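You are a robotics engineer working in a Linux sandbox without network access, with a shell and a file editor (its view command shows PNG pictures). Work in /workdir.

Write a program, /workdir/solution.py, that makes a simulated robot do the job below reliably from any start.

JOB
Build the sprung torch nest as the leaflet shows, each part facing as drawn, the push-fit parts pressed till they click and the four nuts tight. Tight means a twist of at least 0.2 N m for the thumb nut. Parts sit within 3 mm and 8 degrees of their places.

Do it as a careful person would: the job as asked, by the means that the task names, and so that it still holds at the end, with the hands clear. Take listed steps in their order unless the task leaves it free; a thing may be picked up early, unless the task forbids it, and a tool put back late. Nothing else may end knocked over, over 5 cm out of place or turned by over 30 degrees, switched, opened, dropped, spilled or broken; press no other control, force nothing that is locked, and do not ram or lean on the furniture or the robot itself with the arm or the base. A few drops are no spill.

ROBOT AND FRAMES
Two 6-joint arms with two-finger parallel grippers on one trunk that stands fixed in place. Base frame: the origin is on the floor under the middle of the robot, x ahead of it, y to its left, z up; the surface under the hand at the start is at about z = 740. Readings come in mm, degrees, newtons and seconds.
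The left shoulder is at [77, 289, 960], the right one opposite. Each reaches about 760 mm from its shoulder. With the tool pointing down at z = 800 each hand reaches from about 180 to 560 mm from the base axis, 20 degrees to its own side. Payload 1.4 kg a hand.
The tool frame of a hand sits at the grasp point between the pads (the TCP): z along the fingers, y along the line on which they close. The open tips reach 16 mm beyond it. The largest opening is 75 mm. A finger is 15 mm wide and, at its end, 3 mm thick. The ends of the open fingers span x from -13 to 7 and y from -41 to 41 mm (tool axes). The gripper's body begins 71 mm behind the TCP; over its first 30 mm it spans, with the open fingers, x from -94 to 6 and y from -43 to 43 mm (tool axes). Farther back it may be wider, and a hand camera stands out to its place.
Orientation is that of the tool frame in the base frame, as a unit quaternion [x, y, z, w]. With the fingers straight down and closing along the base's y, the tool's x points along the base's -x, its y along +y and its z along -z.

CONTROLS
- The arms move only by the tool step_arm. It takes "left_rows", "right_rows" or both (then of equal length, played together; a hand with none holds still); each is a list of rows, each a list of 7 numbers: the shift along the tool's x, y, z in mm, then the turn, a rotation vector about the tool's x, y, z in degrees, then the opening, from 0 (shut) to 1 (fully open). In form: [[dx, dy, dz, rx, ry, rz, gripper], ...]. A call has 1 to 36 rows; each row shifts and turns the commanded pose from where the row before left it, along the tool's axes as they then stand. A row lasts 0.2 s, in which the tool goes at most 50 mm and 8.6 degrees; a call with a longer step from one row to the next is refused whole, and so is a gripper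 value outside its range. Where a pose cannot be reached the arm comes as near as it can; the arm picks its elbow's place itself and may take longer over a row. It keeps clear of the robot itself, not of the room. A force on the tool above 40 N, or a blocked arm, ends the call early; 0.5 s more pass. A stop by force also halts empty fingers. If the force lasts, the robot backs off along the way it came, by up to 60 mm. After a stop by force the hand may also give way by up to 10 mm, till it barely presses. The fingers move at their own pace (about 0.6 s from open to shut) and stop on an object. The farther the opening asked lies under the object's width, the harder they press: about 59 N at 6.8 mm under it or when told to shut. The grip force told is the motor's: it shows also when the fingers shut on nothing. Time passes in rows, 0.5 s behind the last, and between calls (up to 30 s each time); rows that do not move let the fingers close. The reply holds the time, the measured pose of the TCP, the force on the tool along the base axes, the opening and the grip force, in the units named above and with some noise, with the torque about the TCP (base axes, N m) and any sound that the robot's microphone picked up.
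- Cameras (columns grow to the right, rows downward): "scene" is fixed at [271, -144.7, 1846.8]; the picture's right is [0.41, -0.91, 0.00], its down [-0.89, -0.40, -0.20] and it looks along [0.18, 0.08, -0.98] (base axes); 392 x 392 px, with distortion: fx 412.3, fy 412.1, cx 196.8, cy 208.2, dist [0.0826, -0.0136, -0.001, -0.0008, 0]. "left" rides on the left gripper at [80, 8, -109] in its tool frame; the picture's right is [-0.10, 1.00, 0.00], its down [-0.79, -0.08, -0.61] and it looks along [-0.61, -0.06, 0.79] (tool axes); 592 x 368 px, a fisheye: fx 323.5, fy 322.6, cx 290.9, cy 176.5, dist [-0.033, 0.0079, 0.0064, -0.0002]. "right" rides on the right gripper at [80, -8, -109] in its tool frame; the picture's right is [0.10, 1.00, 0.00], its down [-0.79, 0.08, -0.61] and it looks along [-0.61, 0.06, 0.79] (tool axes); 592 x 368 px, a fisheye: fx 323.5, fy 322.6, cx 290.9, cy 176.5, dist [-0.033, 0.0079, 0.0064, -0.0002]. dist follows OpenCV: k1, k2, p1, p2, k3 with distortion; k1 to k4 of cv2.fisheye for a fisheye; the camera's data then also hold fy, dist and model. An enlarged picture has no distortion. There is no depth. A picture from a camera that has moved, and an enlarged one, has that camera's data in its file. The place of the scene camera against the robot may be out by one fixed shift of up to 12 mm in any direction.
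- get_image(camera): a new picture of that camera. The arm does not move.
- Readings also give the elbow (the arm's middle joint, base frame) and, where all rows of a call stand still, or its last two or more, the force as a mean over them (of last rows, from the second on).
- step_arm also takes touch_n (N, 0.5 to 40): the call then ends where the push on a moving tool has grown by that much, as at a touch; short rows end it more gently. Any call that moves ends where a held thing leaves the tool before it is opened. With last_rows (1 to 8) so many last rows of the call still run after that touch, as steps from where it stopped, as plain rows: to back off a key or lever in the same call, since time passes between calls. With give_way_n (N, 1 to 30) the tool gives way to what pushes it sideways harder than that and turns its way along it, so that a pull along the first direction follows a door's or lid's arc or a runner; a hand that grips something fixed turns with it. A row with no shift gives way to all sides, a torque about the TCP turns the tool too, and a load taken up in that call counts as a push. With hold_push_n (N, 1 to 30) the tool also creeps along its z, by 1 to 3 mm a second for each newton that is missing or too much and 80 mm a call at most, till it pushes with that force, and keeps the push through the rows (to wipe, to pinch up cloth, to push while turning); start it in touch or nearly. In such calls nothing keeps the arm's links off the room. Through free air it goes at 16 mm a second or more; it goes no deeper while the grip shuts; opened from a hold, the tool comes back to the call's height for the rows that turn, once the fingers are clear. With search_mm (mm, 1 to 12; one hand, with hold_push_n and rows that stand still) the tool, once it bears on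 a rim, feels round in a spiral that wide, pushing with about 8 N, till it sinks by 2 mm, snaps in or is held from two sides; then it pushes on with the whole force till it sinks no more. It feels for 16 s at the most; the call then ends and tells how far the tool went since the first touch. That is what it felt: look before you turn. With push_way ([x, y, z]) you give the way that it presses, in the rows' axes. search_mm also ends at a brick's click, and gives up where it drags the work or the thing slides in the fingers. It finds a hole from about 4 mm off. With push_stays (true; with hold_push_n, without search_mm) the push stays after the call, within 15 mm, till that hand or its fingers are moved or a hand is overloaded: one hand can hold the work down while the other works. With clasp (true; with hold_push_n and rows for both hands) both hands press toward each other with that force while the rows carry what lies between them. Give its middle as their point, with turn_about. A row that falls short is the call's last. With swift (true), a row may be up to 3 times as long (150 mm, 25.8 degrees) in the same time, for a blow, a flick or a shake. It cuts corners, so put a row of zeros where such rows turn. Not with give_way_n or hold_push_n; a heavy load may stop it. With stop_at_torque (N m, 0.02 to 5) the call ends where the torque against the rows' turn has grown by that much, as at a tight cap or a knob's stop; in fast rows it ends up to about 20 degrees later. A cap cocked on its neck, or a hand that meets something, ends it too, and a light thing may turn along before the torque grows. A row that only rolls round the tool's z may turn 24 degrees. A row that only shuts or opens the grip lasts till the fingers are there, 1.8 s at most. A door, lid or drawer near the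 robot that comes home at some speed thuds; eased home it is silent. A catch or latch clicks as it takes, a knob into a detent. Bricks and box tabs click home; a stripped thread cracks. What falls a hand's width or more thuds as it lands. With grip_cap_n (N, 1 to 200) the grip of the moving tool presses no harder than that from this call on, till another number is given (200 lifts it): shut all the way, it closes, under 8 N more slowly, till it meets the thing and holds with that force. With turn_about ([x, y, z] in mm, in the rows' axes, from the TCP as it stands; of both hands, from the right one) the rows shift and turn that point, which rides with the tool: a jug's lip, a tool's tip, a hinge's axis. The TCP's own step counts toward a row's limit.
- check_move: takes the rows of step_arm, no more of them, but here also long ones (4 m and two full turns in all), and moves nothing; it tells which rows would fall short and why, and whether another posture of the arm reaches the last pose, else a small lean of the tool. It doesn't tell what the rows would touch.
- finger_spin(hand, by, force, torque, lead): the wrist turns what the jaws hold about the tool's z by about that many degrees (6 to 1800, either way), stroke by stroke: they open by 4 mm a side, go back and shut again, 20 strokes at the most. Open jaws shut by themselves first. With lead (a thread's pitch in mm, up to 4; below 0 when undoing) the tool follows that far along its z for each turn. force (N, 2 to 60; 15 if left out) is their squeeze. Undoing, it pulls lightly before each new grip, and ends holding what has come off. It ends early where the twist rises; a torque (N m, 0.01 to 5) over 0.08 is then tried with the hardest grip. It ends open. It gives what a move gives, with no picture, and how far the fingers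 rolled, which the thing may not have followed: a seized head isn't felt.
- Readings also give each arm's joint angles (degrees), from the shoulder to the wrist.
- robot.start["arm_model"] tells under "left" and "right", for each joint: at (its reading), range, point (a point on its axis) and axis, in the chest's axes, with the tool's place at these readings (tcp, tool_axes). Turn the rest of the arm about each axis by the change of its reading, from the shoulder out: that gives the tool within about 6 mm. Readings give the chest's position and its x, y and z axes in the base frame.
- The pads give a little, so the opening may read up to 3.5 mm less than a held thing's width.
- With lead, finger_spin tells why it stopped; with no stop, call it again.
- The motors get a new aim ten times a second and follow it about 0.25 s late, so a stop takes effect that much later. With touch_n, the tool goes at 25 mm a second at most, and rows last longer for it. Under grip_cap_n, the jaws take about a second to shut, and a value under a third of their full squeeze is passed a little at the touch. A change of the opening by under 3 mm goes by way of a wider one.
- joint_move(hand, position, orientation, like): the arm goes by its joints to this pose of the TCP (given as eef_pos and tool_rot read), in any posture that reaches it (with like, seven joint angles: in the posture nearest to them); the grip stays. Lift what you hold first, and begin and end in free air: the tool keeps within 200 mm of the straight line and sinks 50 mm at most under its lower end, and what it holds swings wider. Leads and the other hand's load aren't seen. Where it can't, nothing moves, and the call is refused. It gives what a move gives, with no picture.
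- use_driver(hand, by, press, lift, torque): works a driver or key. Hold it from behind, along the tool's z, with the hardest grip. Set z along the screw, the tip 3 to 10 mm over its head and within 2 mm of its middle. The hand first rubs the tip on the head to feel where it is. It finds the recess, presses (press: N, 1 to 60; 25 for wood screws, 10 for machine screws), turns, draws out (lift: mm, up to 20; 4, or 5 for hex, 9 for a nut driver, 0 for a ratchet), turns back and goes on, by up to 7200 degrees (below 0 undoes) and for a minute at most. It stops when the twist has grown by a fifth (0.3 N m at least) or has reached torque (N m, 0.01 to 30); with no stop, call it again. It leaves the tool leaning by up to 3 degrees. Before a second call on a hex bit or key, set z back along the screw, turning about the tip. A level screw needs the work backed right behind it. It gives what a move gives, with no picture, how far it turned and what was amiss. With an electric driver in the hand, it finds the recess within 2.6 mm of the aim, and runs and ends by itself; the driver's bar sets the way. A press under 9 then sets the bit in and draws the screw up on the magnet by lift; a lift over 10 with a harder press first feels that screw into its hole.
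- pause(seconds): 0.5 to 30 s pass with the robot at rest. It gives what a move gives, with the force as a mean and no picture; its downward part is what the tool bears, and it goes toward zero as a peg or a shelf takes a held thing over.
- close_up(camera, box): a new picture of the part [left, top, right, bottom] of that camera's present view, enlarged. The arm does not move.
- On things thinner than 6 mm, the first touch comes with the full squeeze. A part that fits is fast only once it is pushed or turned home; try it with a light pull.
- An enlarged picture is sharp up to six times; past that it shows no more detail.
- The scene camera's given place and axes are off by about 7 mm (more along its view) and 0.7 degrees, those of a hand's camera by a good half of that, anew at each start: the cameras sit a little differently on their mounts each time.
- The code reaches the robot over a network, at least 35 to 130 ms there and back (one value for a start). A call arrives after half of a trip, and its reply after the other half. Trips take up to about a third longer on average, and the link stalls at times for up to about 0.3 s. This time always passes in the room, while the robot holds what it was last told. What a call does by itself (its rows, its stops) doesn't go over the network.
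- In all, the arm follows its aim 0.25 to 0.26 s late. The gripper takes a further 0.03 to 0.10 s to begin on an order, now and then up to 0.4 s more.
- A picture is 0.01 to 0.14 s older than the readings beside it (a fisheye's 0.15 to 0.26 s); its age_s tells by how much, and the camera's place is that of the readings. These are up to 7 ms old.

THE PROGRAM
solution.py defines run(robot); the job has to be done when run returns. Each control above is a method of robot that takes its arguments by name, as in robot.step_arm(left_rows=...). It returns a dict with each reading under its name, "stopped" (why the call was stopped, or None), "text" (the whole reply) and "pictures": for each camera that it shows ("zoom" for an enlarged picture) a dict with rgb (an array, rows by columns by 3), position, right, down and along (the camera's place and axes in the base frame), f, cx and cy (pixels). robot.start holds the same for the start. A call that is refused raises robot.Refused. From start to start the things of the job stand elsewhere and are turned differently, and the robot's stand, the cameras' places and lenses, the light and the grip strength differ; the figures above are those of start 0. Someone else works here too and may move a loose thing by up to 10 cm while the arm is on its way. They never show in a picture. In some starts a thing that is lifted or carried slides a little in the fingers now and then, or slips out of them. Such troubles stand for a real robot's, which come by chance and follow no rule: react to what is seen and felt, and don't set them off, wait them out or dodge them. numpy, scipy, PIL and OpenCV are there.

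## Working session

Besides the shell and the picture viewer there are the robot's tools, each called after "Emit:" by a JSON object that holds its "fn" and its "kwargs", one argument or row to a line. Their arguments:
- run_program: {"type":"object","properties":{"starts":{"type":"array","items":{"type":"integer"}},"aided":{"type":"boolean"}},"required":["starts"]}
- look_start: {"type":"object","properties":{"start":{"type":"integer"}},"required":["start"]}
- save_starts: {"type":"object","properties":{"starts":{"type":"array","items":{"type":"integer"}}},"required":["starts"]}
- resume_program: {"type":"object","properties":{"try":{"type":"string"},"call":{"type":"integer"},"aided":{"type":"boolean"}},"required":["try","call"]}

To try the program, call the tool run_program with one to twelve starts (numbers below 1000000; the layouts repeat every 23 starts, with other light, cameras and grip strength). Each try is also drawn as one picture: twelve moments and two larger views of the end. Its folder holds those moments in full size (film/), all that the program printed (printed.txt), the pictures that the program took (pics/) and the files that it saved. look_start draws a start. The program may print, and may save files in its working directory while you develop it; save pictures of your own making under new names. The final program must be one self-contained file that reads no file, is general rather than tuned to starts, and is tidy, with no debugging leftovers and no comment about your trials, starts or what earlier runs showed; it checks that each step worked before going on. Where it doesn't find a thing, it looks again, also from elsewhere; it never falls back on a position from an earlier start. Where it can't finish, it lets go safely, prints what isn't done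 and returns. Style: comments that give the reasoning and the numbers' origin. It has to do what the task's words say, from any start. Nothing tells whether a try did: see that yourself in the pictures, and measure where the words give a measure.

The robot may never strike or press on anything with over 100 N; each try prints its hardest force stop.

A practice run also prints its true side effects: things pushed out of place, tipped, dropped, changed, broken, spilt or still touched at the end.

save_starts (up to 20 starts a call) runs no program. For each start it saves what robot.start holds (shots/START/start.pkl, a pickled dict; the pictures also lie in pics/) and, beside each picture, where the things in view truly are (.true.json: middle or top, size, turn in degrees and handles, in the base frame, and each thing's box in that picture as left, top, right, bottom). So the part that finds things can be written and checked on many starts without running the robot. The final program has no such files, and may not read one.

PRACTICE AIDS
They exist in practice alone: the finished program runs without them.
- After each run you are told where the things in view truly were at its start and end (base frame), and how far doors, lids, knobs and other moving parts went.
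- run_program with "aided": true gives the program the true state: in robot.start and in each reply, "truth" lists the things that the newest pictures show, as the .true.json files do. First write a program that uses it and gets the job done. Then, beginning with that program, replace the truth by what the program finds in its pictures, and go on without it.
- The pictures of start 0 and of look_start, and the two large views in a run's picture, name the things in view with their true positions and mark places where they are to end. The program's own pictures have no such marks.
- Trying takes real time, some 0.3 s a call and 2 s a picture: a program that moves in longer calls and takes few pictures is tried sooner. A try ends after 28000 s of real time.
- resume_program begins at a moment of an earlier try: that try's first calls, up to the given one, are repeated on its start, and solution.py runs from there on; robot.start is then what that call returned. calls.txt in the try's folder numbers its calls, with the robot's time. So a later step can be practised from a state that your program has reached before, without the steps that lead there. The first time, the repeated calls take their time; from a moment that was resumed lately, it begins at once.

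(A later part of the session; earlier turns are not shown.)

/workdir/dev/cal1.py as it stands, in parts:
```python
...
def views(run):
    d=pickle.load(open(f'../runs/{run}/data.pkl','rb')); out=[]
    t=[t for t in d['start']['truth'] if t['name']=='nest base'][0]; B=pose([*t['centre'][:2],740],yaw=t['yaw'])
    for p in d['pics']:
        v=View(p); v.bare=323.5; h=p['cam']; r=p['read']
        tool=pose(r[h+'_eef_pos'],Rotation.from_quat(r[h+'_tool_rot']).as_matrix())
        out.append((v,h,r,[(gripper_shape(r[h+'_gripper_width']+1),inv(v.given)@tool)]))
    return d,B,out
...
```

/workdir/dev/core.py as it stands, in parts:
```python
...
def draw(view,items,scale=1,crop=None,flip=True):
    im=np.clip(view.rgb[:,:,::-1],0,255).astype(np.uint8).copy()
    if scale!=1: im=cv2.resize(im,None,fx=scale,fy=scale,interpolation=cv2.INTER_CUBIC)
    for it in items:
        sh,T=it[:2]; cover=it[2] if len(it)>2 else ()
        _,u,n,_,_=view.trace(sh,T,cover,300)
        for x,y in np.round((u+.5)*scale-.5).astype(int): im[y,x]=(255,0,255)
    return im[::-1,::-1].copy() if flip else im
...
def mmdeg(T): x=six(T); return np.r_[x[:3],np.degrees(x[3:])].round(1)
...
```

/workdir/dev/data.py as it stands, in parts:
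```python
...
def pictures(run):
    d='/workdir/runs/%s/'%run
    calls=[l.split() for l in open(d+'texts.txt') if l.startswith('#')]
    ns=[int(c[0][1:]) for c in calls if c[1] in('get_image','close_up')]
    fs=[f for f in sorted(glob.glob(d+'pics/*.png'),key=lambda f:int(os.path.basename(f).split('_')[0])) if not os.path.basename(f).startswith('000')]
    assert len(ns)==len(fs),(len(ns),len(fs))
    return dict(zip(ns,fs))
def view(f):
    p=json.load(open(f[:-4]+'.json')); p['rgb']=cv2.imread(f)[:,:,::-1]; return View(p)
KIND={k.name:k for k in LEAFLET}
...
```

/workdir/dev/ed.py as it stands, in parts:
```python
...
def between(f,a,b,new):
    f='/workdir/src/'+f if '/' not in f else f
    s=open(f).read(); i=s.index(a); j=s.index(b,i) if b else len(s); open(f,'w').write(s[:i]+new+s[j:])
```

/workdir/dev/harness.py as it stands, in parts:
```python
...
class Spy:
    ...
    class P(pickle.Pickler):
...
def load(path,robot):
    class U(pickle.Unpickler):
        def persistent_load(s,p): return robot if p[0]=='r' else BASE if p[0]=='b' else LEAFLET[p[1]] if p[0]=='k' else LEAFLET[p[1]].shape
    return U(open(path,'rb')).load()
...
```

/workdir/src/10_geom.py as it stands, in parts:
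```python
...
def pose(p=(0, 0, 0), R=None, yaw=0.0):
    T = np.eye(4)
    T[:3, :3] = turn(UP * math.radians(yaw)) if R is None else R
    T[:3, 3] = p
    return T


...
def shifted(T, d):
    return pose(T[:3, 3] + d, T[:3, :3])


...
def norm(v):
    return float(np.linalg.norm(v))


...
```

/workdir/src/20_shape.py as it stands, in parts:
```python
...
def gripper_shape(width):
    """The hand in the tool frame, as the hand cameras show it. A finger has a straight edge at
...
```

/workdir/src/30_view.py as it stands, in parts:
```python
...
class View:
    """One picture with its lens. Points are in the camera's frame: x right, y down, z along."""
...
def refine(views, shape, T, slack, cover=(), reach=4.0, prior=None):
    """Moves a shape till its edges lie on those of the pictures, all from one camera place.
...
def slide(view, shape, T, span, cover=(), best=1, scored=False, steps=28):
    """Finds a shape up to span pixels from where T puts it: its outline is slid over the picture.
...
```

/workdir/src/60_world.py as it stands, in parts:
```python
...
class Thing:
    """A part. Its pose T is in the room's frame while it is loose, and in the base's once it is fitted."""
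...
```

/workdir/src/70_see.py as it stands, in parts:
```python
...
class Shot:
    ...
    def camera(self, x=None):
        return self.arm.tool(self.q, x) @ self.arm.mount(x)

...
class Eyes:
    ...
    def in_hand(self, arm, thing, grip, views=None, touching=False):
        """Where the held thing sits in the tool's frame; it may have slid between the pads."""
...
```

```bash
cd /workdir; cat src/80_work.py src/90_run.py; cat dev/core.py dev/harness.py dev/build.py dev/full.py dev/t6.py dev/surv.py dev/dry.py
```

```text
# ---------------------------------------------------------------- picking and fitting

class Fitting:
    """Brings the part in the hand onto its seat. The fits have about half a millimetre of play, less than
    any one move of these arms is good for, so the hand looks, feels for the mouth and looks again."""

    def __init__(self, job, leg):
        self.job, self.arm, self.end, self.kind = job, leg.arm, leg.end, job.held.kind

    def tool_at(self, height):
        return self.job.belief.base() @ shifted(self.end, UP * height) @ inv(self.job.grip)

    def point(self):
        return (self.arm.tool() @ self.job.grip)[:3, 3]

    def offset(self):
        return inv(self.end) @ inv(self.job.belief.base()) @ self.arm.tool() @ self.job.grip

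    def miss(self):
        """How far the part is aside from the mouth, clear above it, and askew."""
        off = self.offset()
        return norm(off[:2, 3]), off[2, 3] - self.kind.depth, math.degrees(norm(unturn(off)))

    def look(self, touching=True):
        job, depth = self.job, self.kind.depth
        _, job.grip = job.eyes.sight(self.arm, apply(self.end, [(0, 0, depth), (0, 0, max(0, depth - 20))]), job.held, job.grip, touching)
        log('  seen', mmdeg(self.offset()), 'clear', round(self.miss()[1], 1), ['snap'] * self.arm.clicked)  #D
        return self.miss()

    def rests(self, clear):
        """The part lies on the mouth, which tells its distance from the camera better than its size does."""
        arm, job = self.arm, self.job
        ray = unit(self.point() - arm.camera()[:3, 3])
        step = (np.clip(clear, -1.0, 0.0) - clear) * ray[2] / (ray[2] ** 2 + 0.1)
        job.grip = inv(arm.tool()) @ shifted(arm.tool() @ job.grip, step * ray)
        log('  rests', round(step, 1))  #D

    def enter(self):
        arm, depth = self.arm, self.kind.depth
        self.job.go(arm, self.tool_at(depth + 10 + self.kind.height / 8))      # a tall part can slide far in the fingers
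        arm.clicked, last, pecks = False, "hover", 0
        for _ in range(18):
            aside, clear, askew = self.look(last != "hover")
            if last != "hover" and (arm.clicked or aside < min(6, depth / 2) and clear < -min(5.5, 0.7 * depth)):
                return
            if last == "peck" and (aside < 1.2 and clear < 2 or aside < 4 and clear < -1.2):    # caught in the chamfer, perhaps
                log('  harder')  #D
                arm.follow(arm.line(shifted(arm.tool(), -UP * min(7, depth + clear)), 1.5), force=-7 * UP)
                last = "push"
                continue
            if last != "hover" and aside < 8 and -2 < clear < 7 and self.kind is not PLATE:
                self.rests(clear)
                aside, clear, askew = self.miss()
            if aside > 7 or askew > 2.2 or not -3 < clear < 16:
                if clear < 4:
                    arm.glide(arm.line(shifted(arm.tool(), UP * (7 - clear)), 3))
                arm.glide(arm.line(self.tool_at(depth + 8), 2))
                last = "hover"
            else:
                log('  peck')  #D
                arm.peck(self.point(), (self.tool_at(depth) @ self.job.grip)[:3, 3], (3, 2, 4)[pecks % 3], 4)
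                last, pecks = "peck", pecks + 1
        raise Trouble(f"the {self.kind.name} does not go on")

    def lower(self):
        arm = self.arm
        if not arm.clicked:
            arm.follow(arm.line(self.tool_at(-1), 4 if self.kind.depth > 20 else 2), force=-3 * UP)
            log('  down', mmdeg(self.offset()), arm.reply[arm.side + '_wrist_force'], ['snap'] * arm.clicked)  #D

    def lower_plate(self):
        """The bushes' chamfers take up only 1.5 mm, so the holes are centred on the posts before the plate rests."""
        arm, corners = self.arm, np.c_[POSTS, np.zeros(4)]
        arm.glide(arm.line(self.tool_at(8), 3))
        for _ in range(5):
            self.look()
            worst = np.linalg.norm((apply(self.offset(), corners) - corners)[:, :2], axis=1).max()
            log('  worst %.1f' % worst)  #D
            if worst < 1.1:
                break
            arm.trim(self.tool_at(7), self.point())
        down = np.linalg.solve(arm.rates(self.point())[:, arm.FINE], -UP)
        arm.creep(np.outer(np.linspace(0, self.offset()[2, 3] + 2, 12), down), np.r_[np.zeros(8), np.linspace(0, arm.weight, 4)])

    def press(self, forces):
        arm = self.arm
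        for force in forces:
            try:
                if arm.clicked or not arm.press(self.point(), force):
                    return
            except Stopped:             # the jolt as a part goes home can trip the force limit
                log('  jolt')  #D
            log('  pressed', force, mmdeg(self.offset()), arm.reply[arm.side + '_wrist_force'], ['snap'] * arm.clicked)  #D

    def wriggle(self):
        """Pressed alone, a bush locks on the rim of a hole that is off centre. Turned to and fro, it pushes the plate into line."""
        arm = self.arm
        for force in (7, 10, 13):
            if self.offset()[2, 3] < 2.5:
                return
            arm.ease()
            P, T = pose(self.point()), arm.tool()
            swings = [shifted(P @ pose(yaw=7 * math.sin(k * math.pi / 4)) @ inv(P) @ T, -UP * k / 6) for k in range(1, 25)]
            try:
                arm.press(self.point(), force)
                arm.follow(np.clip(arm.joints(np.array(swings)), Links.LOW, Links.HIGH), force=-force * UP)
            except Stopped:             # the jolt as it slides home
                log('  jolt')  #D
            arm.ease()
            arm.follow([arm.q] * 3, force=-3 * UP)
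            log('  wriggled', force, mmdeg(self.offset()), arm.reply[arm.side + '_wrist_force'])  #D

    def click(self):
        """Presses till the part clicks. If it doesn't, the fingertips may bear on the socket, so they take hold higher."""
        arm, job = self.arm, self.job
        for again in range(3):
            if again:
                log('  regrip')  #D
                arm.ease()
                part = arm.tool() @ job.grip
                arm.set_opening(arm.width + 1.5 + 2 * Bench.PLAY_RELEASE)
                arm.glide(arm.line(shifted(arm.tool(), UP * 3), 1))
                arm.set_opening(0)
                job.grip = inv(arm.tool()) @ part
            self.press((7, 11, 15, 19, 23))
            if arm.clicked:
                return


class Job:
    # The nut's twist as read in N m. The joints' friction shows as up to 0.23 of it, so 0.5 leaves more than the 0.2 asked.
    # A weak grip slips before that, but not below FIRM.
    TIGHT, FIRM = 0.5, 0.38

    def __init__(self, robot):
        self.robot, self.belief = robot, Belief()
        self.arms = [Arm(robot, side, self.belief) for side in ("left", "right")]
        self.bench = Bench(self.arms, self.belief)
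        self.eyes = Eyes(robot, self.arms, self.bench, self.go)
        self.busy = self.arms[0]            # the arm that moved last
        self.held = self.grip = None        # the thing in that hand, and its pose in the tool's frame
        self.last_seen = None               # the place of a part that has gone missing

    def go(self, arm, goal, opening=None):
        """Takes one hand to goal over the things on the bench, once the other is out of the way."""
        for other in self.arms:
            if other is not arm and norm(other.tool()[:3, 3] - parking(other.side)[:3, 3]) > 40:
                self.busy = other
                other.glide(self.bench.route(other, parking(other.side), other.width)[0])
        self.busy = arm
        path, wait = self.bench.route(arm, goal, arm.width if opening is None else opening, self.held, self.grip)
        arm.glide(path, opening, wait)

    def missing(self, thing):
        """Strikes a part off the list, so that it is looked for anew."""
        self.bench.things.remove(thing)
        self.last_seen = self.bench.where(thing)[:3, 3] * [1, 1, 0] + TABLE * UP
        return Missing(f"the {thing.kind.name} is not where it should be")

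    def approach(self, thing, seat):
        """Looks at a thing from above the grasp that the plan gives, till plan and picture agree."""
        kind, bench, arm = thing.kind, self.bench, None
        if (kind is TUBE or not thing.looked_at and bench.hardship(thing) > 10) and not self.eyes.inspect(thing):
            raise self.missing(thing)
        for _ in range(5):
            leg = bench.plan(thing, seat, arm)
            arm, before, known, effort = leg.arm, thing.T, thing.looked_at, bench.effort(leg, thing)
            log('leg', kind.name, arm.side, 'last' if leg.last else leg.end[:2, 3], describe(arm, thing.T @ leg.grasp), describe(arm, (self.belief.base() if leg.last else np.eye(4)) @ leg.end @ leg.grasp))  #D
            hover = leg.above(thing, bench.HOVER + (0 if known else 8), 8)
            if arm.miss(hover) > 16:
                self.go(arm, hover, min(arm.FULL, leg.opening + 14))
            # From so near, the tube may have only white walls behind it; it has just been measured anyway.
            if not self.eyes.locate(arm, thing) and kind is not TUBE:
                raise self.missing(thing)
            moved = inv(before) @ thing.T
            if norm(moved[:3, 3]) < 10 and abs(yaw_of(moved)) < 15 and (known or not kind.faced) and bench.effort(leg, thing) <= effort + 2:
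                return leg
        raise Trouble(f"the pictures do not agree on where the {kind.name} is")

    def close_in(self, thing, leg):
        """Brings the open fingers round a part and looks whether they are right. Tips that bite only
        a part's upper edge squeeze it out like a pip, so they may be a little low but not high."""
        arm = leg.arm
        arm.glide(arm.line(leg.above(thing, 12, 7), 8), leg.opening)
        arm.glide(arm.line(leg.above(thing, 0, 0), 3))
        for _ in range(6):
            arm.rest()
            grip = self.eyes.in_hand(arm, thing, inv(arm.tool()) @ thing.T)
            if grip is not None:
                thing.T = pose((arm.tool() @ grip)[:3, 3], thing.T[:3, :3])
            elif thing.kind is not TUBE:
                raise self.missing(thing)
            goal, pinch = leg.above(thing, 0, 0), apply(arm.tool(), PINCH)
            off = pinch - apply(goal, PINCH)
            log('  at grasp', mmdeg(inv(goal) @ arm.tool()), off)  #D
            if norm(off[:2]) < 2.2 and -1.8 < off[2] < 1:
                return
            arm.trim(goal, pinch)
        raise Trouble(f"the fingers do not come to the {thing.kind.name}")

    def pick(self, thing, leg):
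        arm, kind = leg.arm, thing.kind
        self.close_in(thing, leg)
        if kind is PLATE:               # its socket's wall is only 6 mm high, so the tips go right down beside it
            arm.follow(arm.line(leg.above(thing, -3, 0), 1), force=-2 * UP)
        # Lengthwise, a pad may pass the sensor's connector and meet its case.
        arm.grasp(kind.name, leg.width, 40.6 if kind is SENSOR and leg.width > 40 else leg.width)
        self.held, self.grip = thing, inv(arm.tool()) @ thing.T @ pose(yaw=leg.skew)
        self.grip[1, 3] = inv(leg.grasp)[1, 3] * (arm.width > leg.width - 5)        # the pads have centred it
        if kind is PLATE:
            arm.weight, arm.burden = PLATE_WEIGHT, self.grip[:3, 3]
            arm.ease()

    def release(self, T, fitted=False):
        arm, thing, self.held = self.busy, self.held, None
        thing.fitted, thing.T, arm.weight = fitted, T, 0.0
        arm.ease()
        arm.set_opening(arm.FULL if thing.kind is TUBE else arm.width + 1.5 + 2 * self.bench.PLAY_RELEASE)

    def put_down(self, end):
        arm, thing = self.busy, self.held
        self.go(arm, shifted(end @ inv(self.grip), UP * 14))
        grip = self.eyes.in_hand(arm, thing, self.grip)
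        self.grip = self.grip if grip is None else grip
        arm.follow(arm.line(shifted(end @ inv(self.grip), -UP * 4), 3), force=-(3 + arm.weight) * UP)
        T = arm.tool() @ self.grip
        log('  put down', mmdeg(inv(end) @ T))  #D
        self.release(pose((*T[:2, 3], TABLE), yaw=yaw_of(T)))

    def fit(self, leg, seat):
        arm, thing, kind, fitting = leg.arm, self.held, self.held.kind, Fitting(self, leg)
        fitting.enter()
        if kind is PLATE:
            fitting.lower_plate()
        else:
            fitting.lower()
        if kind.clicks:
            fitting.click()
        elif kind is BUSH:
            fitting.wriggle()
            fitting.press((7, 12))
        log('  SEATED', kind.name, mmdeg(fitting.offset()), ['snap'] * arm.clicked)  #D
        self.release(seat.copy(), fitted=True)
        arm.glide(arm.line(shifted(arm.tool(), UP * 14), 7), arm.opening + 8 * (kind is not PLATE))
        thing.clicked = arm.clicked
        if kind is not NUT:
            self.check(thing, arm)

    def check(self, thing, arm=None):
        """Makes sure that a part which has been let go is home, first with the hand that is near. If not, it counts as loose again."""
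        kind, seat = thing.kind, thing.T
        if not thing.clicked:
            off = self.eyes.examine(arm, thing) if arm else None
            for arm, T in self.bench.viewpoints(self.bench.where(thing)[:3, 3])[:3] if off is None else []:
                self.go(arm, T, arm.FULL)
                if (off := self.eyes.examine(arm, thing)) is not None:
                    break
            if off is None:
                raise self.missing(thing)
            # A push fit that looks home without a click is taken out and pressed in once more.
            if off[2, 3] > 3 or kind.clicks and not thing.retaken:
                thing.T, thing.fitted, thing.retaken = self.bench.where(thing) @ pose(off[:3, 3]), False, True
                raise Trouble(f"the {kind.name} stands {off[2, 3]:.1f} mm above its seat" + kind.clicks * " and has not clicked")
        if kind is TUBE:                # its boss doesn't set its facing, as the sockets do for the boxes
            thing.T, thing.fitted = self.bench.where(thing), False
            turned = yaw_of(inv(self.belief.base()) @ thing.T) if self.eyes.inspect(thing) else 0
            log('  turned', turned)  #D
            if abs(turned) > 6:
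                raise Trouble(f"the tube's slot is {turned:.0f} degrees off the front")
            thing.T, thing.fitted = seat, True
        self.bench.settle(thing)

    def screw(self, nut):
        """Runs a nut down and tightens it. Few posts are in reach of an upright hand, so the wrist's own
        spin won't do: the leaning hand swings round the post instead."""
        arm, tilt, headings = self.bench.plan_strokes(nut)
        opening, span, firm = NUT.widths[0] + 2 * self.bench.PLAY_TURN, headings[0] - headings[-1], 0

        def tools():
            return np.array([self.bench.where(nut) @ grasp(3.5, h, tilt) for h in headings])

        def twist():
            lever = (arm.tool() - self.bench.where(nut))[:3, 3] / 1000
            return arm.reply[arm.side + "_moment"][2] + np.cross(lever, arm.reply[arm.side + "_wrist_force"])[2]

        def measure():
            off = self.eyes.examine(arm, nut)
            if off is not None:                 # a picture errs by up to 1.7 mm, so the count of turns keeps a say
                nut.T[2, 3] += 0.6 * off[2, 3]

        log('strokes', arm.side, tilt, headings[0], headings[-1])  #D
        self.go(arm, shifted(tools()[0], UP * 16), opening)
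        for stroke in range(int(4500 / span)):          # six turns bring it down
            if stroke % 4 == 0:
                measure()
                arm.glide(arm.line(tools()[0], 3))
            try:
                arm.grasp(NUT.name, NUT.widths[0])
            except Missing:
                raise self.missing(nut) from None
            # Within a turn of the bush, the twist is read every 15 degrees.
            path, most, near = arm.joints(tools()), 0.0, nut.T[2, 3] < NUT_HOME + 1.5
            for part in np.array_split(path[1:], len(path) // 2 if near else 1):
                arm.follow(part, force=-2 * UP)
                most = max(most, twist())
                log('  twist %.2f' % twist(), stroke, round(nut.T[2, 3], 1), arm.width, arm.reply[arm.side + '_wrist_force'], arm.reply[arm.side + '_moment'])  #D
                if most > self.TIGHT:
                    break
            arm.ease()
            arm.set_opening(opening)
            nut.T[2, 3] = max(NUT_HOME, nut.T[2, 3] - PITCH * span / 360)
            firm = firm + 1 if most > self.FIRM else 0
            if most > self.TIGHT or firm == 3:
                break
            arm.glide(arm.joints(tools())[-2::-1])
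        else:
            raise Trouble("the thumb nut does not come tight")
        arm.glide(arm.line(shifted(arm.tool(), UP * 16), 8))
        measure()
        if nut.T[2, 3] > NUT_HOME + 1.8:
            raise Trouble("the thumb nut is stiff before it meets its bush")
        nut.T[2, 3] = NUT_HOME
        self.bench.settle(nut)

    def carry(self, thing, seat):
        leg = self.approach(thing, seat)
        self.pick(thing, leg)
        if leg.last:
            self.fit(leg, seat)
        else:
            thing.staged += seat is not None
            self.put_down(leg.end)

    def done(self, kind, seat):
        thing = self.bench.seated(kind, seat)
        return thing is not None and thing.home

    def install(self, kind, seat):
        """Fits one part, in as many carries as it takes. After any trouble it is taken anew."""
        troubles = 0
        for _ in range(20):
            try:
                if thing := self.bench.seated(kind, seat):
                    (self.screw if kind is NUT else self.check)(thing)
                elif mover := self.bench.in_the_way():
                    self.carry(mover, None)
                else:
                    self.carry(self.bench.easiest(kind, seat), seat)
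            except Trouble as trouble:
                print(f"Trouble with the {kind.name}: {trouble}")
                if STATE.get('strict'): raise  #D
                troubles += 1
                self.recover(search=isinstance(trouble, Missing))
            if self.done(kind, seat):
                return
            if troubles == 7:
                break
        raise Trouble(f"many tries did not fit the {kind.name}")

    def clear_hand(self):
        """Empties the busy hand without dropping anything, and lifts it. True if it had lost its part."""
        arm, thing = self.busy, self.held
        arm.ease()
        lost = thing is not None and arm.width < 0.6 * np.nanmin(thing.kind.widths)
        if lost:
            thing.T = arm.tool() @ self.grip
            self.missing(thing)
            self.held, arm.weight = None, 0.0
        elif thing:
            self.put_down(self.bench.refuge(arm, thing, self.grip))
        elif arm.opening == 0:
            arm.set_opening(arm.width + 1.5 + 2 * self.bench.PLAY_RELEASE)
        self.go(arm, parking(arm.side))
        return lost

    def recover(self, search):
        for _ in range(3):
            try:
                if self.clear_hand() or search:
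                    search = True
                    self.eyes.survey_again(self.last_seen)
                    self.last_seen = None
                return
            except Trouble as trouble:
                print(f"Trouble while clearing up: {trouble}")

    def left_to_do(self):
        return [kind.name for kind in LEAFLET for seat in kind.seats if not self.done(kind, seat)]
# ---------------------------------------------------------------- the job

def run(robot):
    job = Job(robot)
    try:
        job.eyes.survey()
        for kind in LEAFLET:
            for seat in kind.seats:
                job.install(kind, seat)
    except (Trouble, robot.Refused) as trouble:
        print(f"Cannot go on: {trouble}")
    job.recover(search=False)
    left = job.left_to_do()
    print("Not done: " + ", ".join(left) if left else "The nest is built.")
import glob,os,pickle,sys
_d=os.path.dirname(os.path.abspath(__file__))
for _f in sorted(glob.glob(_d+'/../src/*.py')):
    exec(compile(open(_f).read(),_f,'exec'))
from mont import mont
np.set_printoptions(precision=2,suppress=True,linewidth=170)
def draw(view,items,scale=1,crop=None,flip=True):
    im=np.clip(view.rgb[:,:,::-1],0,255).astype(np.uint8).copy()
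    if scale!=1: im=cv2.resize(im,None,fx=scale,fy=scale,interpolation=cv2.INTER_CUBIC)
    for it in items:
        sh,T=it[:2]; cover=it[2] if len(it)>2 else ()
        _,u,n,_,_=view.trace(sh,T,cover,300)
        for x,y in np.round((u+.5)*scale-.5).astype(int): im[y,x]=(255,0,255)
    return im[::-1,::-1].copy() if flip else im
import time as _time
STATE=dict(t=0,n=0,k=0,show=False,t0=_time.time())
def log(*a): print('[%d %.0fs r%.0f c%.0f]'%(STATE['n'],STATE['t'],_time.time()-STATE['t0'],_time.process_time()),*a)
def mmdeg(T): x=six(T); return np.r_[x[:3],np.degrees(x[3:])].round(1)
def describe(arm,T):
    z=T[:3,2]; y=T[:3,1]; h=math.degrees(math.atan2(-y[0],y[1])); t=math.degrees(math.atan2(z[0]*math.cos(math.radians(h))+z[1]*math.sin(math.radians(h)),-z[2]))
    return '(%.0f,%.0f) h%.0f t%.0f q%s'%(T[0,3],T[1,3],h,t,np.degrees(arm.joints(T[None])[0]).round().astype(int))
def show(name,view,items,data=None):
    if not STATE['show']: return
    os.makedirs('dbg',exist_ok=True); base='dbg/%04d_%s'%(STATE['n'],name)
    cv2.imwrite(base+'.jpg',draw(view,items),[1,85])
    if data is not None: pickle.dump(data,open(base+'.pkl','wb'))
def spy(job,tw):
    if not STATE.get('spy') or tw<0.14: return ''
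    r=job.robot.get_image(camera='scene'); 
    return [(t['centre'],t['yaw']) for t in r.get('truth',[]) if 'nut' in t['name'] and t['centre'][2]>790 or 'base' in t['name']]
from core import *
import core,time,io,traceback
class Spy:
    def __init__(s,robot,n=0): s.r=robot; s.start=robot.start; s.n=n; s.last=robot.start; s.f=open('texts.txt','w',buffering=1)
    def __getattr__(s,k):
        def call(**a):
            s.n+=1; r=getattr(s.r,k)(**a); s.last=r; core.STATE['t']=r.get('time',core.STATE['t']); core.STATE['n']=s.n
            s.f.write('#%d %s %s\n%s\n'%(s.n,k,{x:(len(v) if x.endswith('rows') else v) for x,v in a.items()},r['text'])); return r
        return call
GLOB={id(k):('k',i) for i,k in enumerate(LEAFLET)}; GLOB.update({id(k.shape):('s',i) for i,k in enumerate(LEAFLET)}); GLOB[id(BASE)]=('b',0)
def save(job,name):
    class P(pickle.Pickler):
        def persistent_id(s,o): return ('r',0) if isinstance(o,Spy) else GLOB.get(id(o))
    with open('ck_%04d_%s.pkl'%(job.robot.n,name.replace(' ','_')),'wb') as f: P(f).dump(job)
def load(path,robot):
    class U(pickle.Unpickler):
        def persistent_load(s,p): return robot if p[0]=='r' else BASE if p[0]=='b' else LEAFLET[p[1]] if p[0]=='k' else LEAFLET[p[1]].shape
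    return U(open(path,'rb')).load()
def begin(robot,resume=None):
    sys.stdout=open('out.txt','w',buffering=1); core.STATE['show']=True
    if resume:
        f=glob.glob('/workdir/runs/%s/ck_%04d_*.pkl'%resume)[0]; job=load(f,Spy(robot,resume[1])); fresh=Job.__new__(Job)
        b=job.bench; job.__dict__.setdefault('last_seen',None)
        if 'members' not in b.__dict__:
            b.nest,b.members=BASE,[]
            for t in b.things: t.home=t.clicked=False; t.lead=0; t.staged=0
            for t in b.things:
                if t.fitted and (t.kind is not NUT or t.tight):
                    if t.kind is NUT: t.T[2,3]=NUT_HOME
                    b.settle(t)
        return job
    return Job(Spy(robot))
def todo(job):
    for kind in LEAFLET:
        for seat in kind.seats:
            t=job.bench.seated(kind,seat)
            if t is None or not t.home: yield kind,seat
def truth(job,*names):
    r=job.robot.get_image(camera='scene')
    return [(t['name'],t['centre'],t['yaw'],t.get('tilt')) for t in r.get('truth',[]) if any(n in t['name'] for n in names)]
import glob
head='''"""Builds the sprung torch nest.

The hand cameras find the kit, and edge models of the parts give their poses. The arms' readings are some
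millimetres and degrees off, so the nest base, a known shape on a level bench, serves to calibrate them.
Each part is carried to its seat (by way of a free spot if it has to be turned or to change hands), measured
in the fingers against the nest, felt into its mouth and pressed home. The nuts are turned by strokes
till the twist rises. Lengths are in mm, forces in N.
"""
'''
parts=[''.join(l for l in open(f) if not l.rstrip().endswith('#D')).strip('\n') for f in sorted(glob.glob('/workdir/src/*.py'))]
open('/workdir/final.py','w').write(head+'\n\n\n'.join(parts)+'\n')
import sys; sys.path.insert(0,'/workdir/dev')
from harness import *
def run(robot):
    job=begin(robot)
    try:
        job.eyes.survey(); save(job,'survey')
        for kind,seat in todo(job): job.install(kind,seat); save(job,kind.name)
    except Exception: traceback.print_exc(file=sys.stdout)
    try: job.recover(False)
    except Exception: traceback.print_exc(file=sys.stdout)
    log('END',job.left_to_do())
from surv import *
for f in sorted(glob.glob('/workdir/runs/04*_start*/dbg/*_locate.pkl')):
    e=pickle.load(open(f,'rb'))
    if e['kind'] not in('sensor',): continue
    run=f.split('/')[3]; n=int(os.path.basename(f)[:4]); v=view(pictures(run)[n])
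    print('%s:%d %.2f/%.2f;'%(run[-2:],n,lamp(v,e['T']),lamp(v,e['T']@pose(yaw=180))),end=' ')
print()
run='041_start24'; P=pictures(run); ims=[]
for n in (994,1049):
    h=pickle.load(open('/workdir/runs/%s/dbg/%04d_hand.pkl'%(run,n),'rb')); views=[view(P[n])]+([view(P[n-1])] if n-1 in P else [])
    cv=[(gripper_shape(h['width']),inv(h['mount']))]; pr=h['prior']
    for sl in (.5,3):
      fs=[]
      for d in (0,6,12,18,24):
        m=pr@pose(-UP*d); f=max([refine(views,TUBE.shape,S,[3,3,3,sl,sl,.5],cv,r,m) for S in [m]+slide(views[0],TUBE.shape,m,9*views[0].focal[0]/View.BARE,cv,2,steps=14) for r in (2,6)],key=lambda f:f.share)
        print(n,sl,d,round(f.share,2),mmdeg(inv(pr)@f.T)); fs.append(f)
    f=max(fs,key=lambda f:f.share); ims+=[draw(v,[(TUBE.shape,f.T,cv)]) for v in views]
cv2.imwrite('/workdir/v/a.png',np.hstack([np.pad(i,((0,592-i.shape[0]),(0,0),(0,0))) for i in ims]))
from data import *
from harness import load
import re,core
def replies(run):
    out={}
    for blk in open('/workdir/runs/%s/texts.txt'%run).read().split('\n#'):
        blk=blk.lstrip('#'); n=int(blk.split()[0]); d={}
        for l in blk.splitlines()[1:]:
            k,_,v=l.partition(': ')
            try: d[k]=json.loads(v)
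            except Exception: pass
        out[n]=d
    return out
def old(run,pat):
    job=load(sorted(glob.glob('/workdir/runs/%s/ck_%s*.pkl'%(run,pat)))[0],None); b=job.bench
    if 'members' not in b.__dict__:
        b.nest,b.members=BASE,[]
        for t in b.things: t.home=False; t.lead=0; t.staged=0
        for t in b.things:
            if t.fitted and (t.kind is not NUT or t.tight):
                if t.kind is NUT: t.T[2,3]=NUT_HOME
                b.settle(t)
    return job
def shots_of(run,job,lo,hi):
    P=pictures(run); R=replies(run); out=[]; last=None
    for n in sorted(R):
        if 'left_eef_pos' in R[n]: last=R[n]
        if lo<=n<=hi and n in P and 'zoom' not in P[n]:
            a=job.arms['right' in P[n]]; a.q=a.links.solve(a.read_pose(last)); a.width=last[a.side+'_gripper_width']
            p=json.load(open(P[n][:-4]+'.json')); p['rgb']=cv2.imread(P[n])[:,:,::-1]; out.append(Shot(a,p))
    return out
def truth(layout):
    out={}
    for c in('scene','left','right'):
        for t in json.load(open(f'/workdir/shots/{layout}/pics/000_{c}.true.json'))['things']: out[t['name'],tuple(t['centre'])]=t
    return list(out.values())
from early import *
import core
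def dry(job,say=print):
    b=job.bench; n=0
    def carry(th,seat):
        th.looked_at=True; t0=time.time(); leg=b.plan(th,seat)
        end=(b.belief.base() if leg.last else np.eye(4))@leg.end
        if not leg.last: say('   ',th.kind.name,'BY' if seat is None else '',leg.arm.side,'skew',leg.skew,describe(leg.arm,th.T@leg.grasp).split(' q')[0],'->',describe(leg.arm,end@leg.grasp).split(' q')[0],'%.1fs'%(time.time()-t0))
        if leg.last: th.T,th.fitted=seat,True
        else: th.T=leg.end
    for _ in range(6):
        th=b.in_the_way()
        if th is None: break
        carry(th,None); n+=1
    for kind in LEAFLET:
        for seat in kind.seats:
            for _ in range(4):
                if b.seated(kind,seat) or not b.loose(kind): break
                th=b.easiest(kind,seat)
                carry(th,seat); n+=1
            if kind is NUT and b.seated(kind,seat): b.plan_strokes(b.seated(kind,seat))
    return n
if __name__=='__main__':
  for run in RUNS[int(sys.argv[1])::2]:
    job=surveyed(run); print('==',run,job.belief.base()[:2,3]); t0=time.time()
    try: print('carries',dry(job),'%.0fs'%(time.time()-t0))
    except Trouble as e: print('FAIL',e)
```

```bash
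cd /workdir; sed -n 62,112p src/60_world.py; cat dev/early.py dev/data.py dev/lg.py; ls runs | tail -20; df -h /workdir | tail -1; du -sh runs
```

```text
        return next((t for t in self.things if t.kind is kind and t.fitted and norm(t.T[:2, 3] - seat[:2, 3]) < 9), None)

    def settle(self, thing):
        """Notes that a part is home. Once four bushes have centred the plate, all such parts
        but the springs, which sit loosely, add their edges to the nest's shape."""
        thing.home = True
        if sum(t.home and t.kind is BUSH for t in self.things) == 4:
            self.nest, self.members = base_shape(), [t for t in self.things if t.home and t.kind not in (RED, BLUE)]
            for member in self.members:
                self.nest.join(member.kind.shape, member.T[:3, 3])

    def standing(self, skip=None):
        """Shape and pose of everything on the bench."""
        return [(self.nest, self.belief.base())] + [(t.kind.shape, self.where(t)) for t in self.things if t is not skip and t not in self.members]

    def fence_in(self):
        """Walls and other people's things lie outside the outline of the kit and the shoulders."""
        P = [arm.links.foot[:2] for arm in self.arms]
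        for shape, T in [(BASE, self.belief.base())] + [(t.kind.shape, self.where(t)) for t in self.things]:
            P += list(apply(T, np.vstack(shape.skins)[::5])[:, :2])
        self.fence = ConvexHull(np.array(P)).equations.astype(np.float32)

    def beyond(self, P):
        return (P[..., :2] @ self.fence[:, :2].T + self.fence[:, 2]).max(-1)

    def gaps(self, P, skip=None, far=30.0):
        """Each point's distance from the bench and from what stands on it, up to far. Things count as
        solid down to the bench, so the way straight up from a free place is free too."""
        flat = P.reshape(-1, 3)
        gap = np.minimum(flat[:, 2] - TABLE, far)
        for shape, T in self.standing(skip):
            prisms = np.array(shape.prisms)
            extent = (np.hypot(np.abs(prisms[:, 0]) + prisms[:, 2], np.abs(prisms[:, 1]) + prisms[:, 3]) + prisms[:, 4]).max() + far
            near = np.flatnonzero(flat[:, 2] < T[2, 3] + prisms[:, 5].max() + far)
            near = near[(np.abs(flat[near, :2] - T[:2, 3]) < extent).all(1)]
            X, Y, Z = apply(inv(T), flat[near]).T
            for x, y, hx, hy, r, top in prisms:
                aside = np.hypot(np.maximum(np.abs(X - x) - hx, 0), np.maximum(np.abs(Y - y) - hy, 0)) - r
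                gap[near] = np.minimum(gap[near], np.hypot(np.maximum(aside, 0), np.maximum(Z - top, 0)))
        return gap.reshape(P.shape[:-1])

    def strain(self, arm, poses):
        """A cost for each tool pose from the arm's posture alone; infinite where it can't be taken."""
        q = arm.joints(poses)
        room, angles = Links.room(q), np.degrees(q)
        # A straight elbow places poorly, and the calibration holds best with the wrist near its middle.
        cost = 1.5 * excess(12 - room, 12) + 3 * excess(50 - angles[..., 2], 40) + excess(20 - angles[..., 2], 3)
        cost += excess(np.abs(angles[..., 4]), 70) + excess(np.abs(angles[..., 5]), 150)
        # The TCP, the camera and the wrist keep off the trunk and off the resting hand.
        other, spare = parking("right" if arm.side == "left" else "left")[:2, 3], np.inf
        for point in ((0, 0, 0, 1), (80, 0, -109, 1), (-44, 0, -240, 1)):
from core import *
import time
from see1 import RUNS
class R:
    def __init__(s,d): s.start=d['start']
def surveyed(run):
    f=f'/workdir/runs/{run}/job.pkl'
    d=pickle.load(open(f'/workdir/runs/{run}/data.pkl','rb')); job=Job(R(d)); arms={a.side:a for a in job.arms}
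    def tour(v):
        out=[]
        for h,q,w,p,_ in d['pics']: a=arms[h]; a.q=q; a.width=w; out.append(Shot(a,p))
        return out
    if os.path.exists(f):
        x,L=pickle.load(open(f,'rb')); job.belief.x[:]=x; job.bench.things[:]=[Thing(LEAFLET[i],T) for i,T in L]; job.bench.fence_in()
    else:
        job.eyes.tour=tour; job.eyes.survey(); pickle.dump((job.belief.x,[(LEAFLET.index(t.kind),t.T) for t in job.bench.things]),open(f,'wb'))
    return job
if __name__=='__main__':
  import core; core.log=lambda *a:None
  for run in RUNS:
    job=surveyed(run); b=job.bench; print('==',run,job.belief.base()[:2,3])
    def take(t): return b.options(t.kind,t.T,b.HOVER,True,b.PLAY_OPEN,t).min()
    first={t:take(t) for t in b.things}
    for kind in LEAFLET:
        for seat in kind.seats:
            if not b.loose(kind): continue
            th=min(b.loose(kind),key=take); c=take(th)
            if c>4 or first[th]>4: print('   ',kind.name,th.T[:2,3],apply(inv(job.belief.base()),th.T[:3,3])[:2],'first %.1f then %.1f'%(first[th],c))
            th.fitted,th.T=True,seat
from core import *
import json
def pictures(run):
    d='/workdir/runs/%s/'%run
    calls=[l.split() for l in open(d+'texts.txt') if l.startswith('#')]
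    ns=[int(c[0][1:]) for c in calls if c[1] in('get_image','close_up')]
    fs=[f for f in sorted(glob.glob(d+'pics/*.png'),key=lambda f:int(os.path.basename(f).split('_')[0])) if not os.path.basename(f).startswith('000')]
    assert len(ns)==len(fs),(len(ns),len(fs))
    return dict(zip(ns,fs))
def view(f):
    p=json.load(open(f[:-4]+'.json')); p['rgb']=cv2.imread(f)[:,:,::-1]; return View(p)
KIND={k.name:k for k in LEAFLET}
def sights(run):
    P=pictures(run); out=[]
    for f in sorted(glob.glob('/workdir/runs/%s/dbg/*_sight.pkl'%run)):
        n=int(os.path.basename(f)[:4]); s=pickle.load(open(f,'rb')); h=f.replace('_sight','_hand')
        h=pickle.load(open(h,'rb')) if os.path.exists(h) else None
        out.append(dict(run=run,n=n,whole=view(P[n-1]),zoom=view(P[n]),B=s['T'],hand=h,s=s))
    return out
def cover_of(d,held=True):
    h=d['hand']; return [(gripper_shape(h['width']),inv(h['mount']))]+([(KIND[h['kind']].shape,h['T'])] if held else [])
import sys,re
# lg.py run [from-call] [to-call]: one compact line per leg
f='/workdir/runs/%s/out.txt'%sys.argv[1]; a=int(sys.argv[2]) if len(sys.argv)>2 else 0; b=int(sys.argv[3]) if len(sys.argv)>3 else 1e9
out=''
def v(s): return [float(x) for x in re.findall(r'-?\d+\.?\d*(?:e[-+]?\d+)?',s)]
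for l in open(f):
    m=re.match(r'\[(\d+) (\d+)s r\d+ c\d+\]\s+(.*)',l)
    if not m:
        if l.strip() and not l.startswith(' '): out+='\n'+l.strip()[:200]
        continue
    n,t,r=int(m[1]),m[2],m[3]
    if not a<=n<=b: continue
    snd=''.join('♪'+s[:12] for s in re.findall(r"'([^']+)'",r.split('] [')[-1])) if r.endswith("']") else ''
    if r.startswith('leg'): out+='\n%d %ss '%(n,t)+re.sub(r' q\[[^]]*\]','',r[4:])+' |'
    elif r.startswith('locate'): x=v(r); out+=' L%.2f'%max(v(r.split(']')[0]))
    elif r.startswith('seen'): x=v(r); out+=' (%.1f,%.1f,c%.1f,%.0f°)%s'%(x[0],x[1],x[6],(x[3]**2+x[4]**2+x[5]**2)**.5,snd)
    elif r.startswith('down'): out+=' down%.1f%s'%(v(r)[2],snd)
    elif r.startswith('pressed'): x=v(r); out+=' P%d:%.1f%s'%(x[0],x[3],snd)
    elif r.startswith('examine'): x=v(r); out+=' E%.2f/z%.1f'%(x[0],x[3])
    elif r.startswith('twist'): out+=' %.2f'%v(r)[0]
    elif r.startswith('SEATED'): out+=' SEATED'
    elif r.startswith('in hand'):
        x=v(r); d=(x[1]**2+x[2]**2+x[3]**2)**.5
        if d>1.5 or x[0]<.5: out+=' h%.2f/%.1f'%(x[0],d)
    elif r.startswith('sight'):
        x=v(r); d=(x[1]**2+x[2]**2+x[3]**2)**.5
        if d>5 or x[0]<.55: out+=' s%.2f/%.1f'%(x[0],d)
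    elif r.startswith(('surprise','at grasp','width','base','first fits','front')) or re.match(r'[a-z ]+ \[(\(|\])',r) and not r.startswith('stock'): pass
    elif r.startswith('stock'): out+='\n%d %ss stock %d'%(n,t,r.count('array'))
    else: out+=' '+r[:110]
print(out)
038_start1
039_start0
039_start1
039_start11
039_start2
039_start3
039_start4
040_start7
041_start23
041_start24
041_start25
041_start26
041_start27
041_start28
041_start29
041_start30
041_start31
041_start32
041_start33
041_start34
/dev/vda        252G  8.8G   73G  11% /
7.0G	runs
```

```bash
cd /workdir; cat > /tmp/p.py <<'EOF'
import sys; sys.path.insert(0,'/workdir/dev')
from ed import *
between('70_see','            fits, down = [], -inv(arm.camera())[:3, 2]\n','                fit = max(fits, key=lambda f: f.share - 0.012','''            fits = []
            for slid in np.arange(0, kind.height / 3, 6):       # the longer the part, the farther it can slide along the fingers
                starts = [middle := shifted(prior, slid * M[:3, 2])]
                for scale in (0.97, 1, 1.03):
                    starts += slide(views[0], kind.shape, pose(scale * middle[:3, 3], prior[:3, :3]), 9 * views[0].focal[0] / View.BARE, cover, 2, steps=14)
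                # The part stood upright when it was grasped, which tells its lean better than a grazing view does, till it slides.
                lean, reach = (3, 5) if slid else (0.5, 2)
                fits += [refine(views, kind.shape, S, [3, 3, 3, lean, lean, 0.5], cover, reach, middle) for S in starts]
''')
EOF
cat dev/ed.py
```

```text
def sub(f,a,b,n=1):
    f='/workdir/src/'+f if '/' not in f else f
    s=open(f).read(); assert s.count(a)>=1,(f,a); open(f,'w').write(s.replace(a,b) if n==0 else s.replace(a,b,n))
def between(f,a,b,new):
    f='/workdir/src/'+f if '/' not in f else f
    s=open(f).read(); i=s.index(a); j=s.index(b,i) if b else len(s); open(f,'w').write(s[:i]+new+s[j:])
```

```bash
cd /workdir; sed -i "s/between('70_see',/between('70_see.py',/" /tmp/p.py; python3 /tmp/p.py; grep -n "def in_hand" -A 26 src/70_see.py | cut -c1-170
cat > dev/t24.py <<'EOF'
from surv import *
import random
class A:
    def __init__(s,h): s.h=h; s.width=h['width']
    def mount(s): return s.h['mount']
    def camera(s): return s.h['C']
e=Eyes.__new__(Eyes); core.log=lambda *a:None
fs=sorted(glob.glob('/workdir/runs/041_start*/dbg/*_hand.pkl')); random.seed(1); random.shuffle(fs); cnt={}; PP={}
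fs=['/workdir/runs/041_start24/dbg/0994_hand.pkl','/workdir/runs/041_start24/dbg/1049_hand.pkl']+fs
for f in fs:
    h=pickle.load(open(f,'rb')); k=KIND[h['kind']]
    if k is PLATE or k.height<=18 or cnt.get(k.name,0)>=22: continue
    cnt[k.name]=cnt.get(k.name,0)+1
    run=f.split('/')[3]; n=int(os.path.basename(f)[:4]); P=PP.get(run) or PP.setdefault(run,pictures(run))
    views=[view(P[n])]+([view(P[n-1])] if n-1 in P and k.radius>19 and 'zoom' not in P[n-1] else [])
    grip=h['mount']@h['prior']; g=e.in_hand(A(h),Thing(k,np.eye(4)),grip,views)
    d=None if g is None else mmdeg(inv(grip)@g); d0=mmdeg(inv(h['prior'])@h['T'])
    if g is None or norm(d[:3])>3.5: print(run,n,k.name,d,'was',d0)
print(cnt)
EOF
cd dev; time python3 t24.py
```

```text
389:    def in_hand(self, arm, thing, grip, views=None, touching=False):
390-        """Where the held thing sits in the tool's frame; it may have slid between the pads."""
391-        kind, M = thing.kind, inv(arm.mount())
392-        views = views or [self.shot(arm).view if kind is PLATE else self.zoom(arm, apply(arm.tool() @ grip, np.vstack(kind.shape.skins)), 12)]
393-        cover, prior = [(gripper_shape(arm.width), M)], M @ grip
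394-        if kind is PLATE:
395-            fit = find_near(views[-1], kind.shape, prior, [10, 10, 10, 4, 4, 4], cover)
396-        else:
397-            fits = []
398-            for slid in np.arange(0, kind.height / 3, 6):       # the longer the part, the farther it can slide along the fingers
399-                starts = [middle := shifted(prior, slid * M[:3, 2])]
400-                for scale in (0.97, 1, 1.03):
401-                    starts += slide(views[0], kind.shape, pose(scale * middle[:3, 3], prior[:3, :3]), 9 * views[0].focal[0] / View.BARE, cover, 2, steps=14)
402-                # The part stood upright when it was grasped, which tells its lean better than a grazing view does, till it slides.
403-                lean, reach = (3, 5) if slid else (0.5, 2)
404-                fits += [refine(views, kind.shape, S, [3, 3, 3, lean, lean, 0.5], cover, reach, middle) for S in starts]
405-                fit = max(fits, key=lambda f: f.share - 0.012 * min(10, norm((f.T - prior)[:3, 3])))
406-                if fit.share > 0.62:
407-                    break
408-            # A socket's edges spoil the measure of distance, so the old one stands unless the part has slid.
409-            if touching and norm(np.cross(unit(prior[:3, 3]), fit.T[:3, 3])) < 1.2:
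410-                fit.T[:3, 3] *= norm(prior[:3, 3]) / norm(fit.T[:3, 3])
411-        log('in hand', kind.name, round(fit.share, 2), mmdeg(inv(grip) @ inv(M) @ fit.T))  #D
412-        show('hand', views[0], [(kind.shape, fit.T, cover)], dict(kind=kind.name, C=arm.camera(), prior=M @ grip, T=fit.T, width=arm.width, mount=arm.mount()))  #D
413-        return inv(M) @ fit.T if fit.share > 0.35 else None
414-
415-    def sight(self, arm, spot, held=None, grip=None, touching=False):
041_start24 994 tube [ -1.2   7.9 -16.7   6.2   0.8  -0. ] was [ 3.5 -3.5 -1.4  0.7 -1.7  0. ]
041_start24 1049 tube [ -4.    6.9 -15.6   1.7   1.2  -0. ] was [-0.5 -0.4 -0.1 -0.3  0.4  0. ]
041_start24 1018 tube [ -5.4  11.4 -16.5   4.3   2.1   0. ] was [ 0.1 -0.2  0.1  0.1  0.   0. ]
041_start25 163 limit switch [ -0.1  -6.5  -1.3 -24.2   0.1  -0.2] was [ 0.2  0.2  0.3  0.6 -0.2  0. ]
041_start24 1033 tube [ -5.2  11.4 -16.4   4.    1.9  -0. ] was [ 0.1 -0.2  0.2  0.1  0.1  0. ]
041_start24 1003 tube [ -5.4  11.4 -15.9   5.    2.4   0. ] was [ 0.1 -0.2  0.2  0.3  0.2  0. ]
041_start29 111 limit switch [  0.1  -7.5  -0.9 -24.6  -0.1  -0.3] was [ 0.1 -0.  -0.   0.3 -0.1 -0. ]
041_start24 1045 tube [ -5.2  11.2 -16.6   3.6   1.7   0. ] was [-0.1  0.2 -0.4 -0.   0.   0. ]
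041_start25 148 limit switch [ 2.7  1.   3.4  0.1 -0.7  0.8] was [ 2.7  1.   3.4  0.1 -0.7  0.8]
041_start24 994 tube [ -1.2   7.9 -16.7   6.2   0.8  -0. ] was [ 3.5 -3.5 -1.4  0.7 -1.7  0. ]
041_start24 997 tube [ -5.2  11.2 -15.5   5.4   2.5  -0. ] was [ 0.2 -0.4 -0.   0.  -0.   0. ]
041_start24 1015 tube [ -5.5  11.6 -16.8   4.4   2.1   0. ] was [-0.1  0.1 -0.3  0.1  0.1  0. ]
041_start24 1000 tube [ -5.3  11.2 -15.5   5.1   2.5   0. ] was [ 0.1 -0.3  0.3  0.1  0.1  0. ]
041_start24 1039 tube [ -5.3  11.4 -16.7   3.7   1.7   0. ] was [ 0.  -0.1  0.1  0.   0.   0. ]
041_start27 60 limit switch [  0.   -7.1  -1.  -24.9  -0.1  -0.3] was [-0.   0.   0.1  0.  -0.1  0. ]
041_start24 1006 tube [ -5.4  11.5 -16.2   4.7   2.3   0. ] was [ 0.1 -0.3  0.5  0.1  0.1  0. ]
041_start24 1027 tube [ -5.2  11.2 -16.3   4.2   2.    0. ] was [ 0.  -0.  -0.1  0.   0.   0. ]
041_start24 1012 tube [ -5.6  11.8 -17.    4.4   2.1   0. ] was [-0.1  0.1 -0.2 -0.   0.   0. ]
041_start24 1024 tube [ -5.4  11.4 -16.6   4.2   2.    0. ] was [-0.1  0.2 -0.3 -0.   0.   0. ]
{'tube': 22, 'limit switch': 22, 'blue spring': 22, 'stop buffer': 22, 'red spring': 22}
real	1m26.060s
user	1m25.145s
sys	0m0.360s
```

```bash
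cd /workdir/dev; cat > t25.py <<'EOF'
from surv import *
class A:
    def __init__(s,h): s.h=h; s.width=h['width']
    def mount(s): return s.h['mount']
    def camera(s): return s.h['C']
e=Eyes.__new__(Eyes); ims=[]
for run,n in (('041_start25',163),('041_start29',111),('041_start27',60)):
    h=pickle.load(open('/workdir/runs/%s/dbg/%04d_hand.pkl'%(run,n),'rb')); k=KIND[h['kind']]; P=pictures(run); v=view(P[n])
    grip=h['mount']@h['prior']; g=e.in_hand(A(h),Thing(k,np.eye(4)),grip,[v]); cv=[(gripper_shape(h['width']),inv(h['mount']))]
    print(refine([v],k.shape,h['T'],[3,3,3,.5,.5,.5],cv,1).share)
    ims.append(np.vstack([draw(v,[(k.shape,h['T'],cv)]),draw(v,[(k.shape,inv(h['mount'])@g,cv)])]))
cv2.imwrite('/workdir/v/a.png',cv2.resize(np.hstack(ims),None,fx=.8,fy=.8))
EOF
python3 t25.py
```

```text
[0 0s r1 c2] in hand limit switch 0.67 [ -0.1  -6.5  -1.3 -24.2   0.1  -0.2]
0.6156205045565262
[0 0s r1 c2] in hand limit switch 0.67 [  0.1  -7.5  -0.9 -24.6  -0.1  -0.3]
0.5478514033826296
[0 0s r2 c3] in hand limit switch 0.68 [  0.   -7.1  -1.  -24.9  -0.1  -0.3]
0.5207559352905515
```

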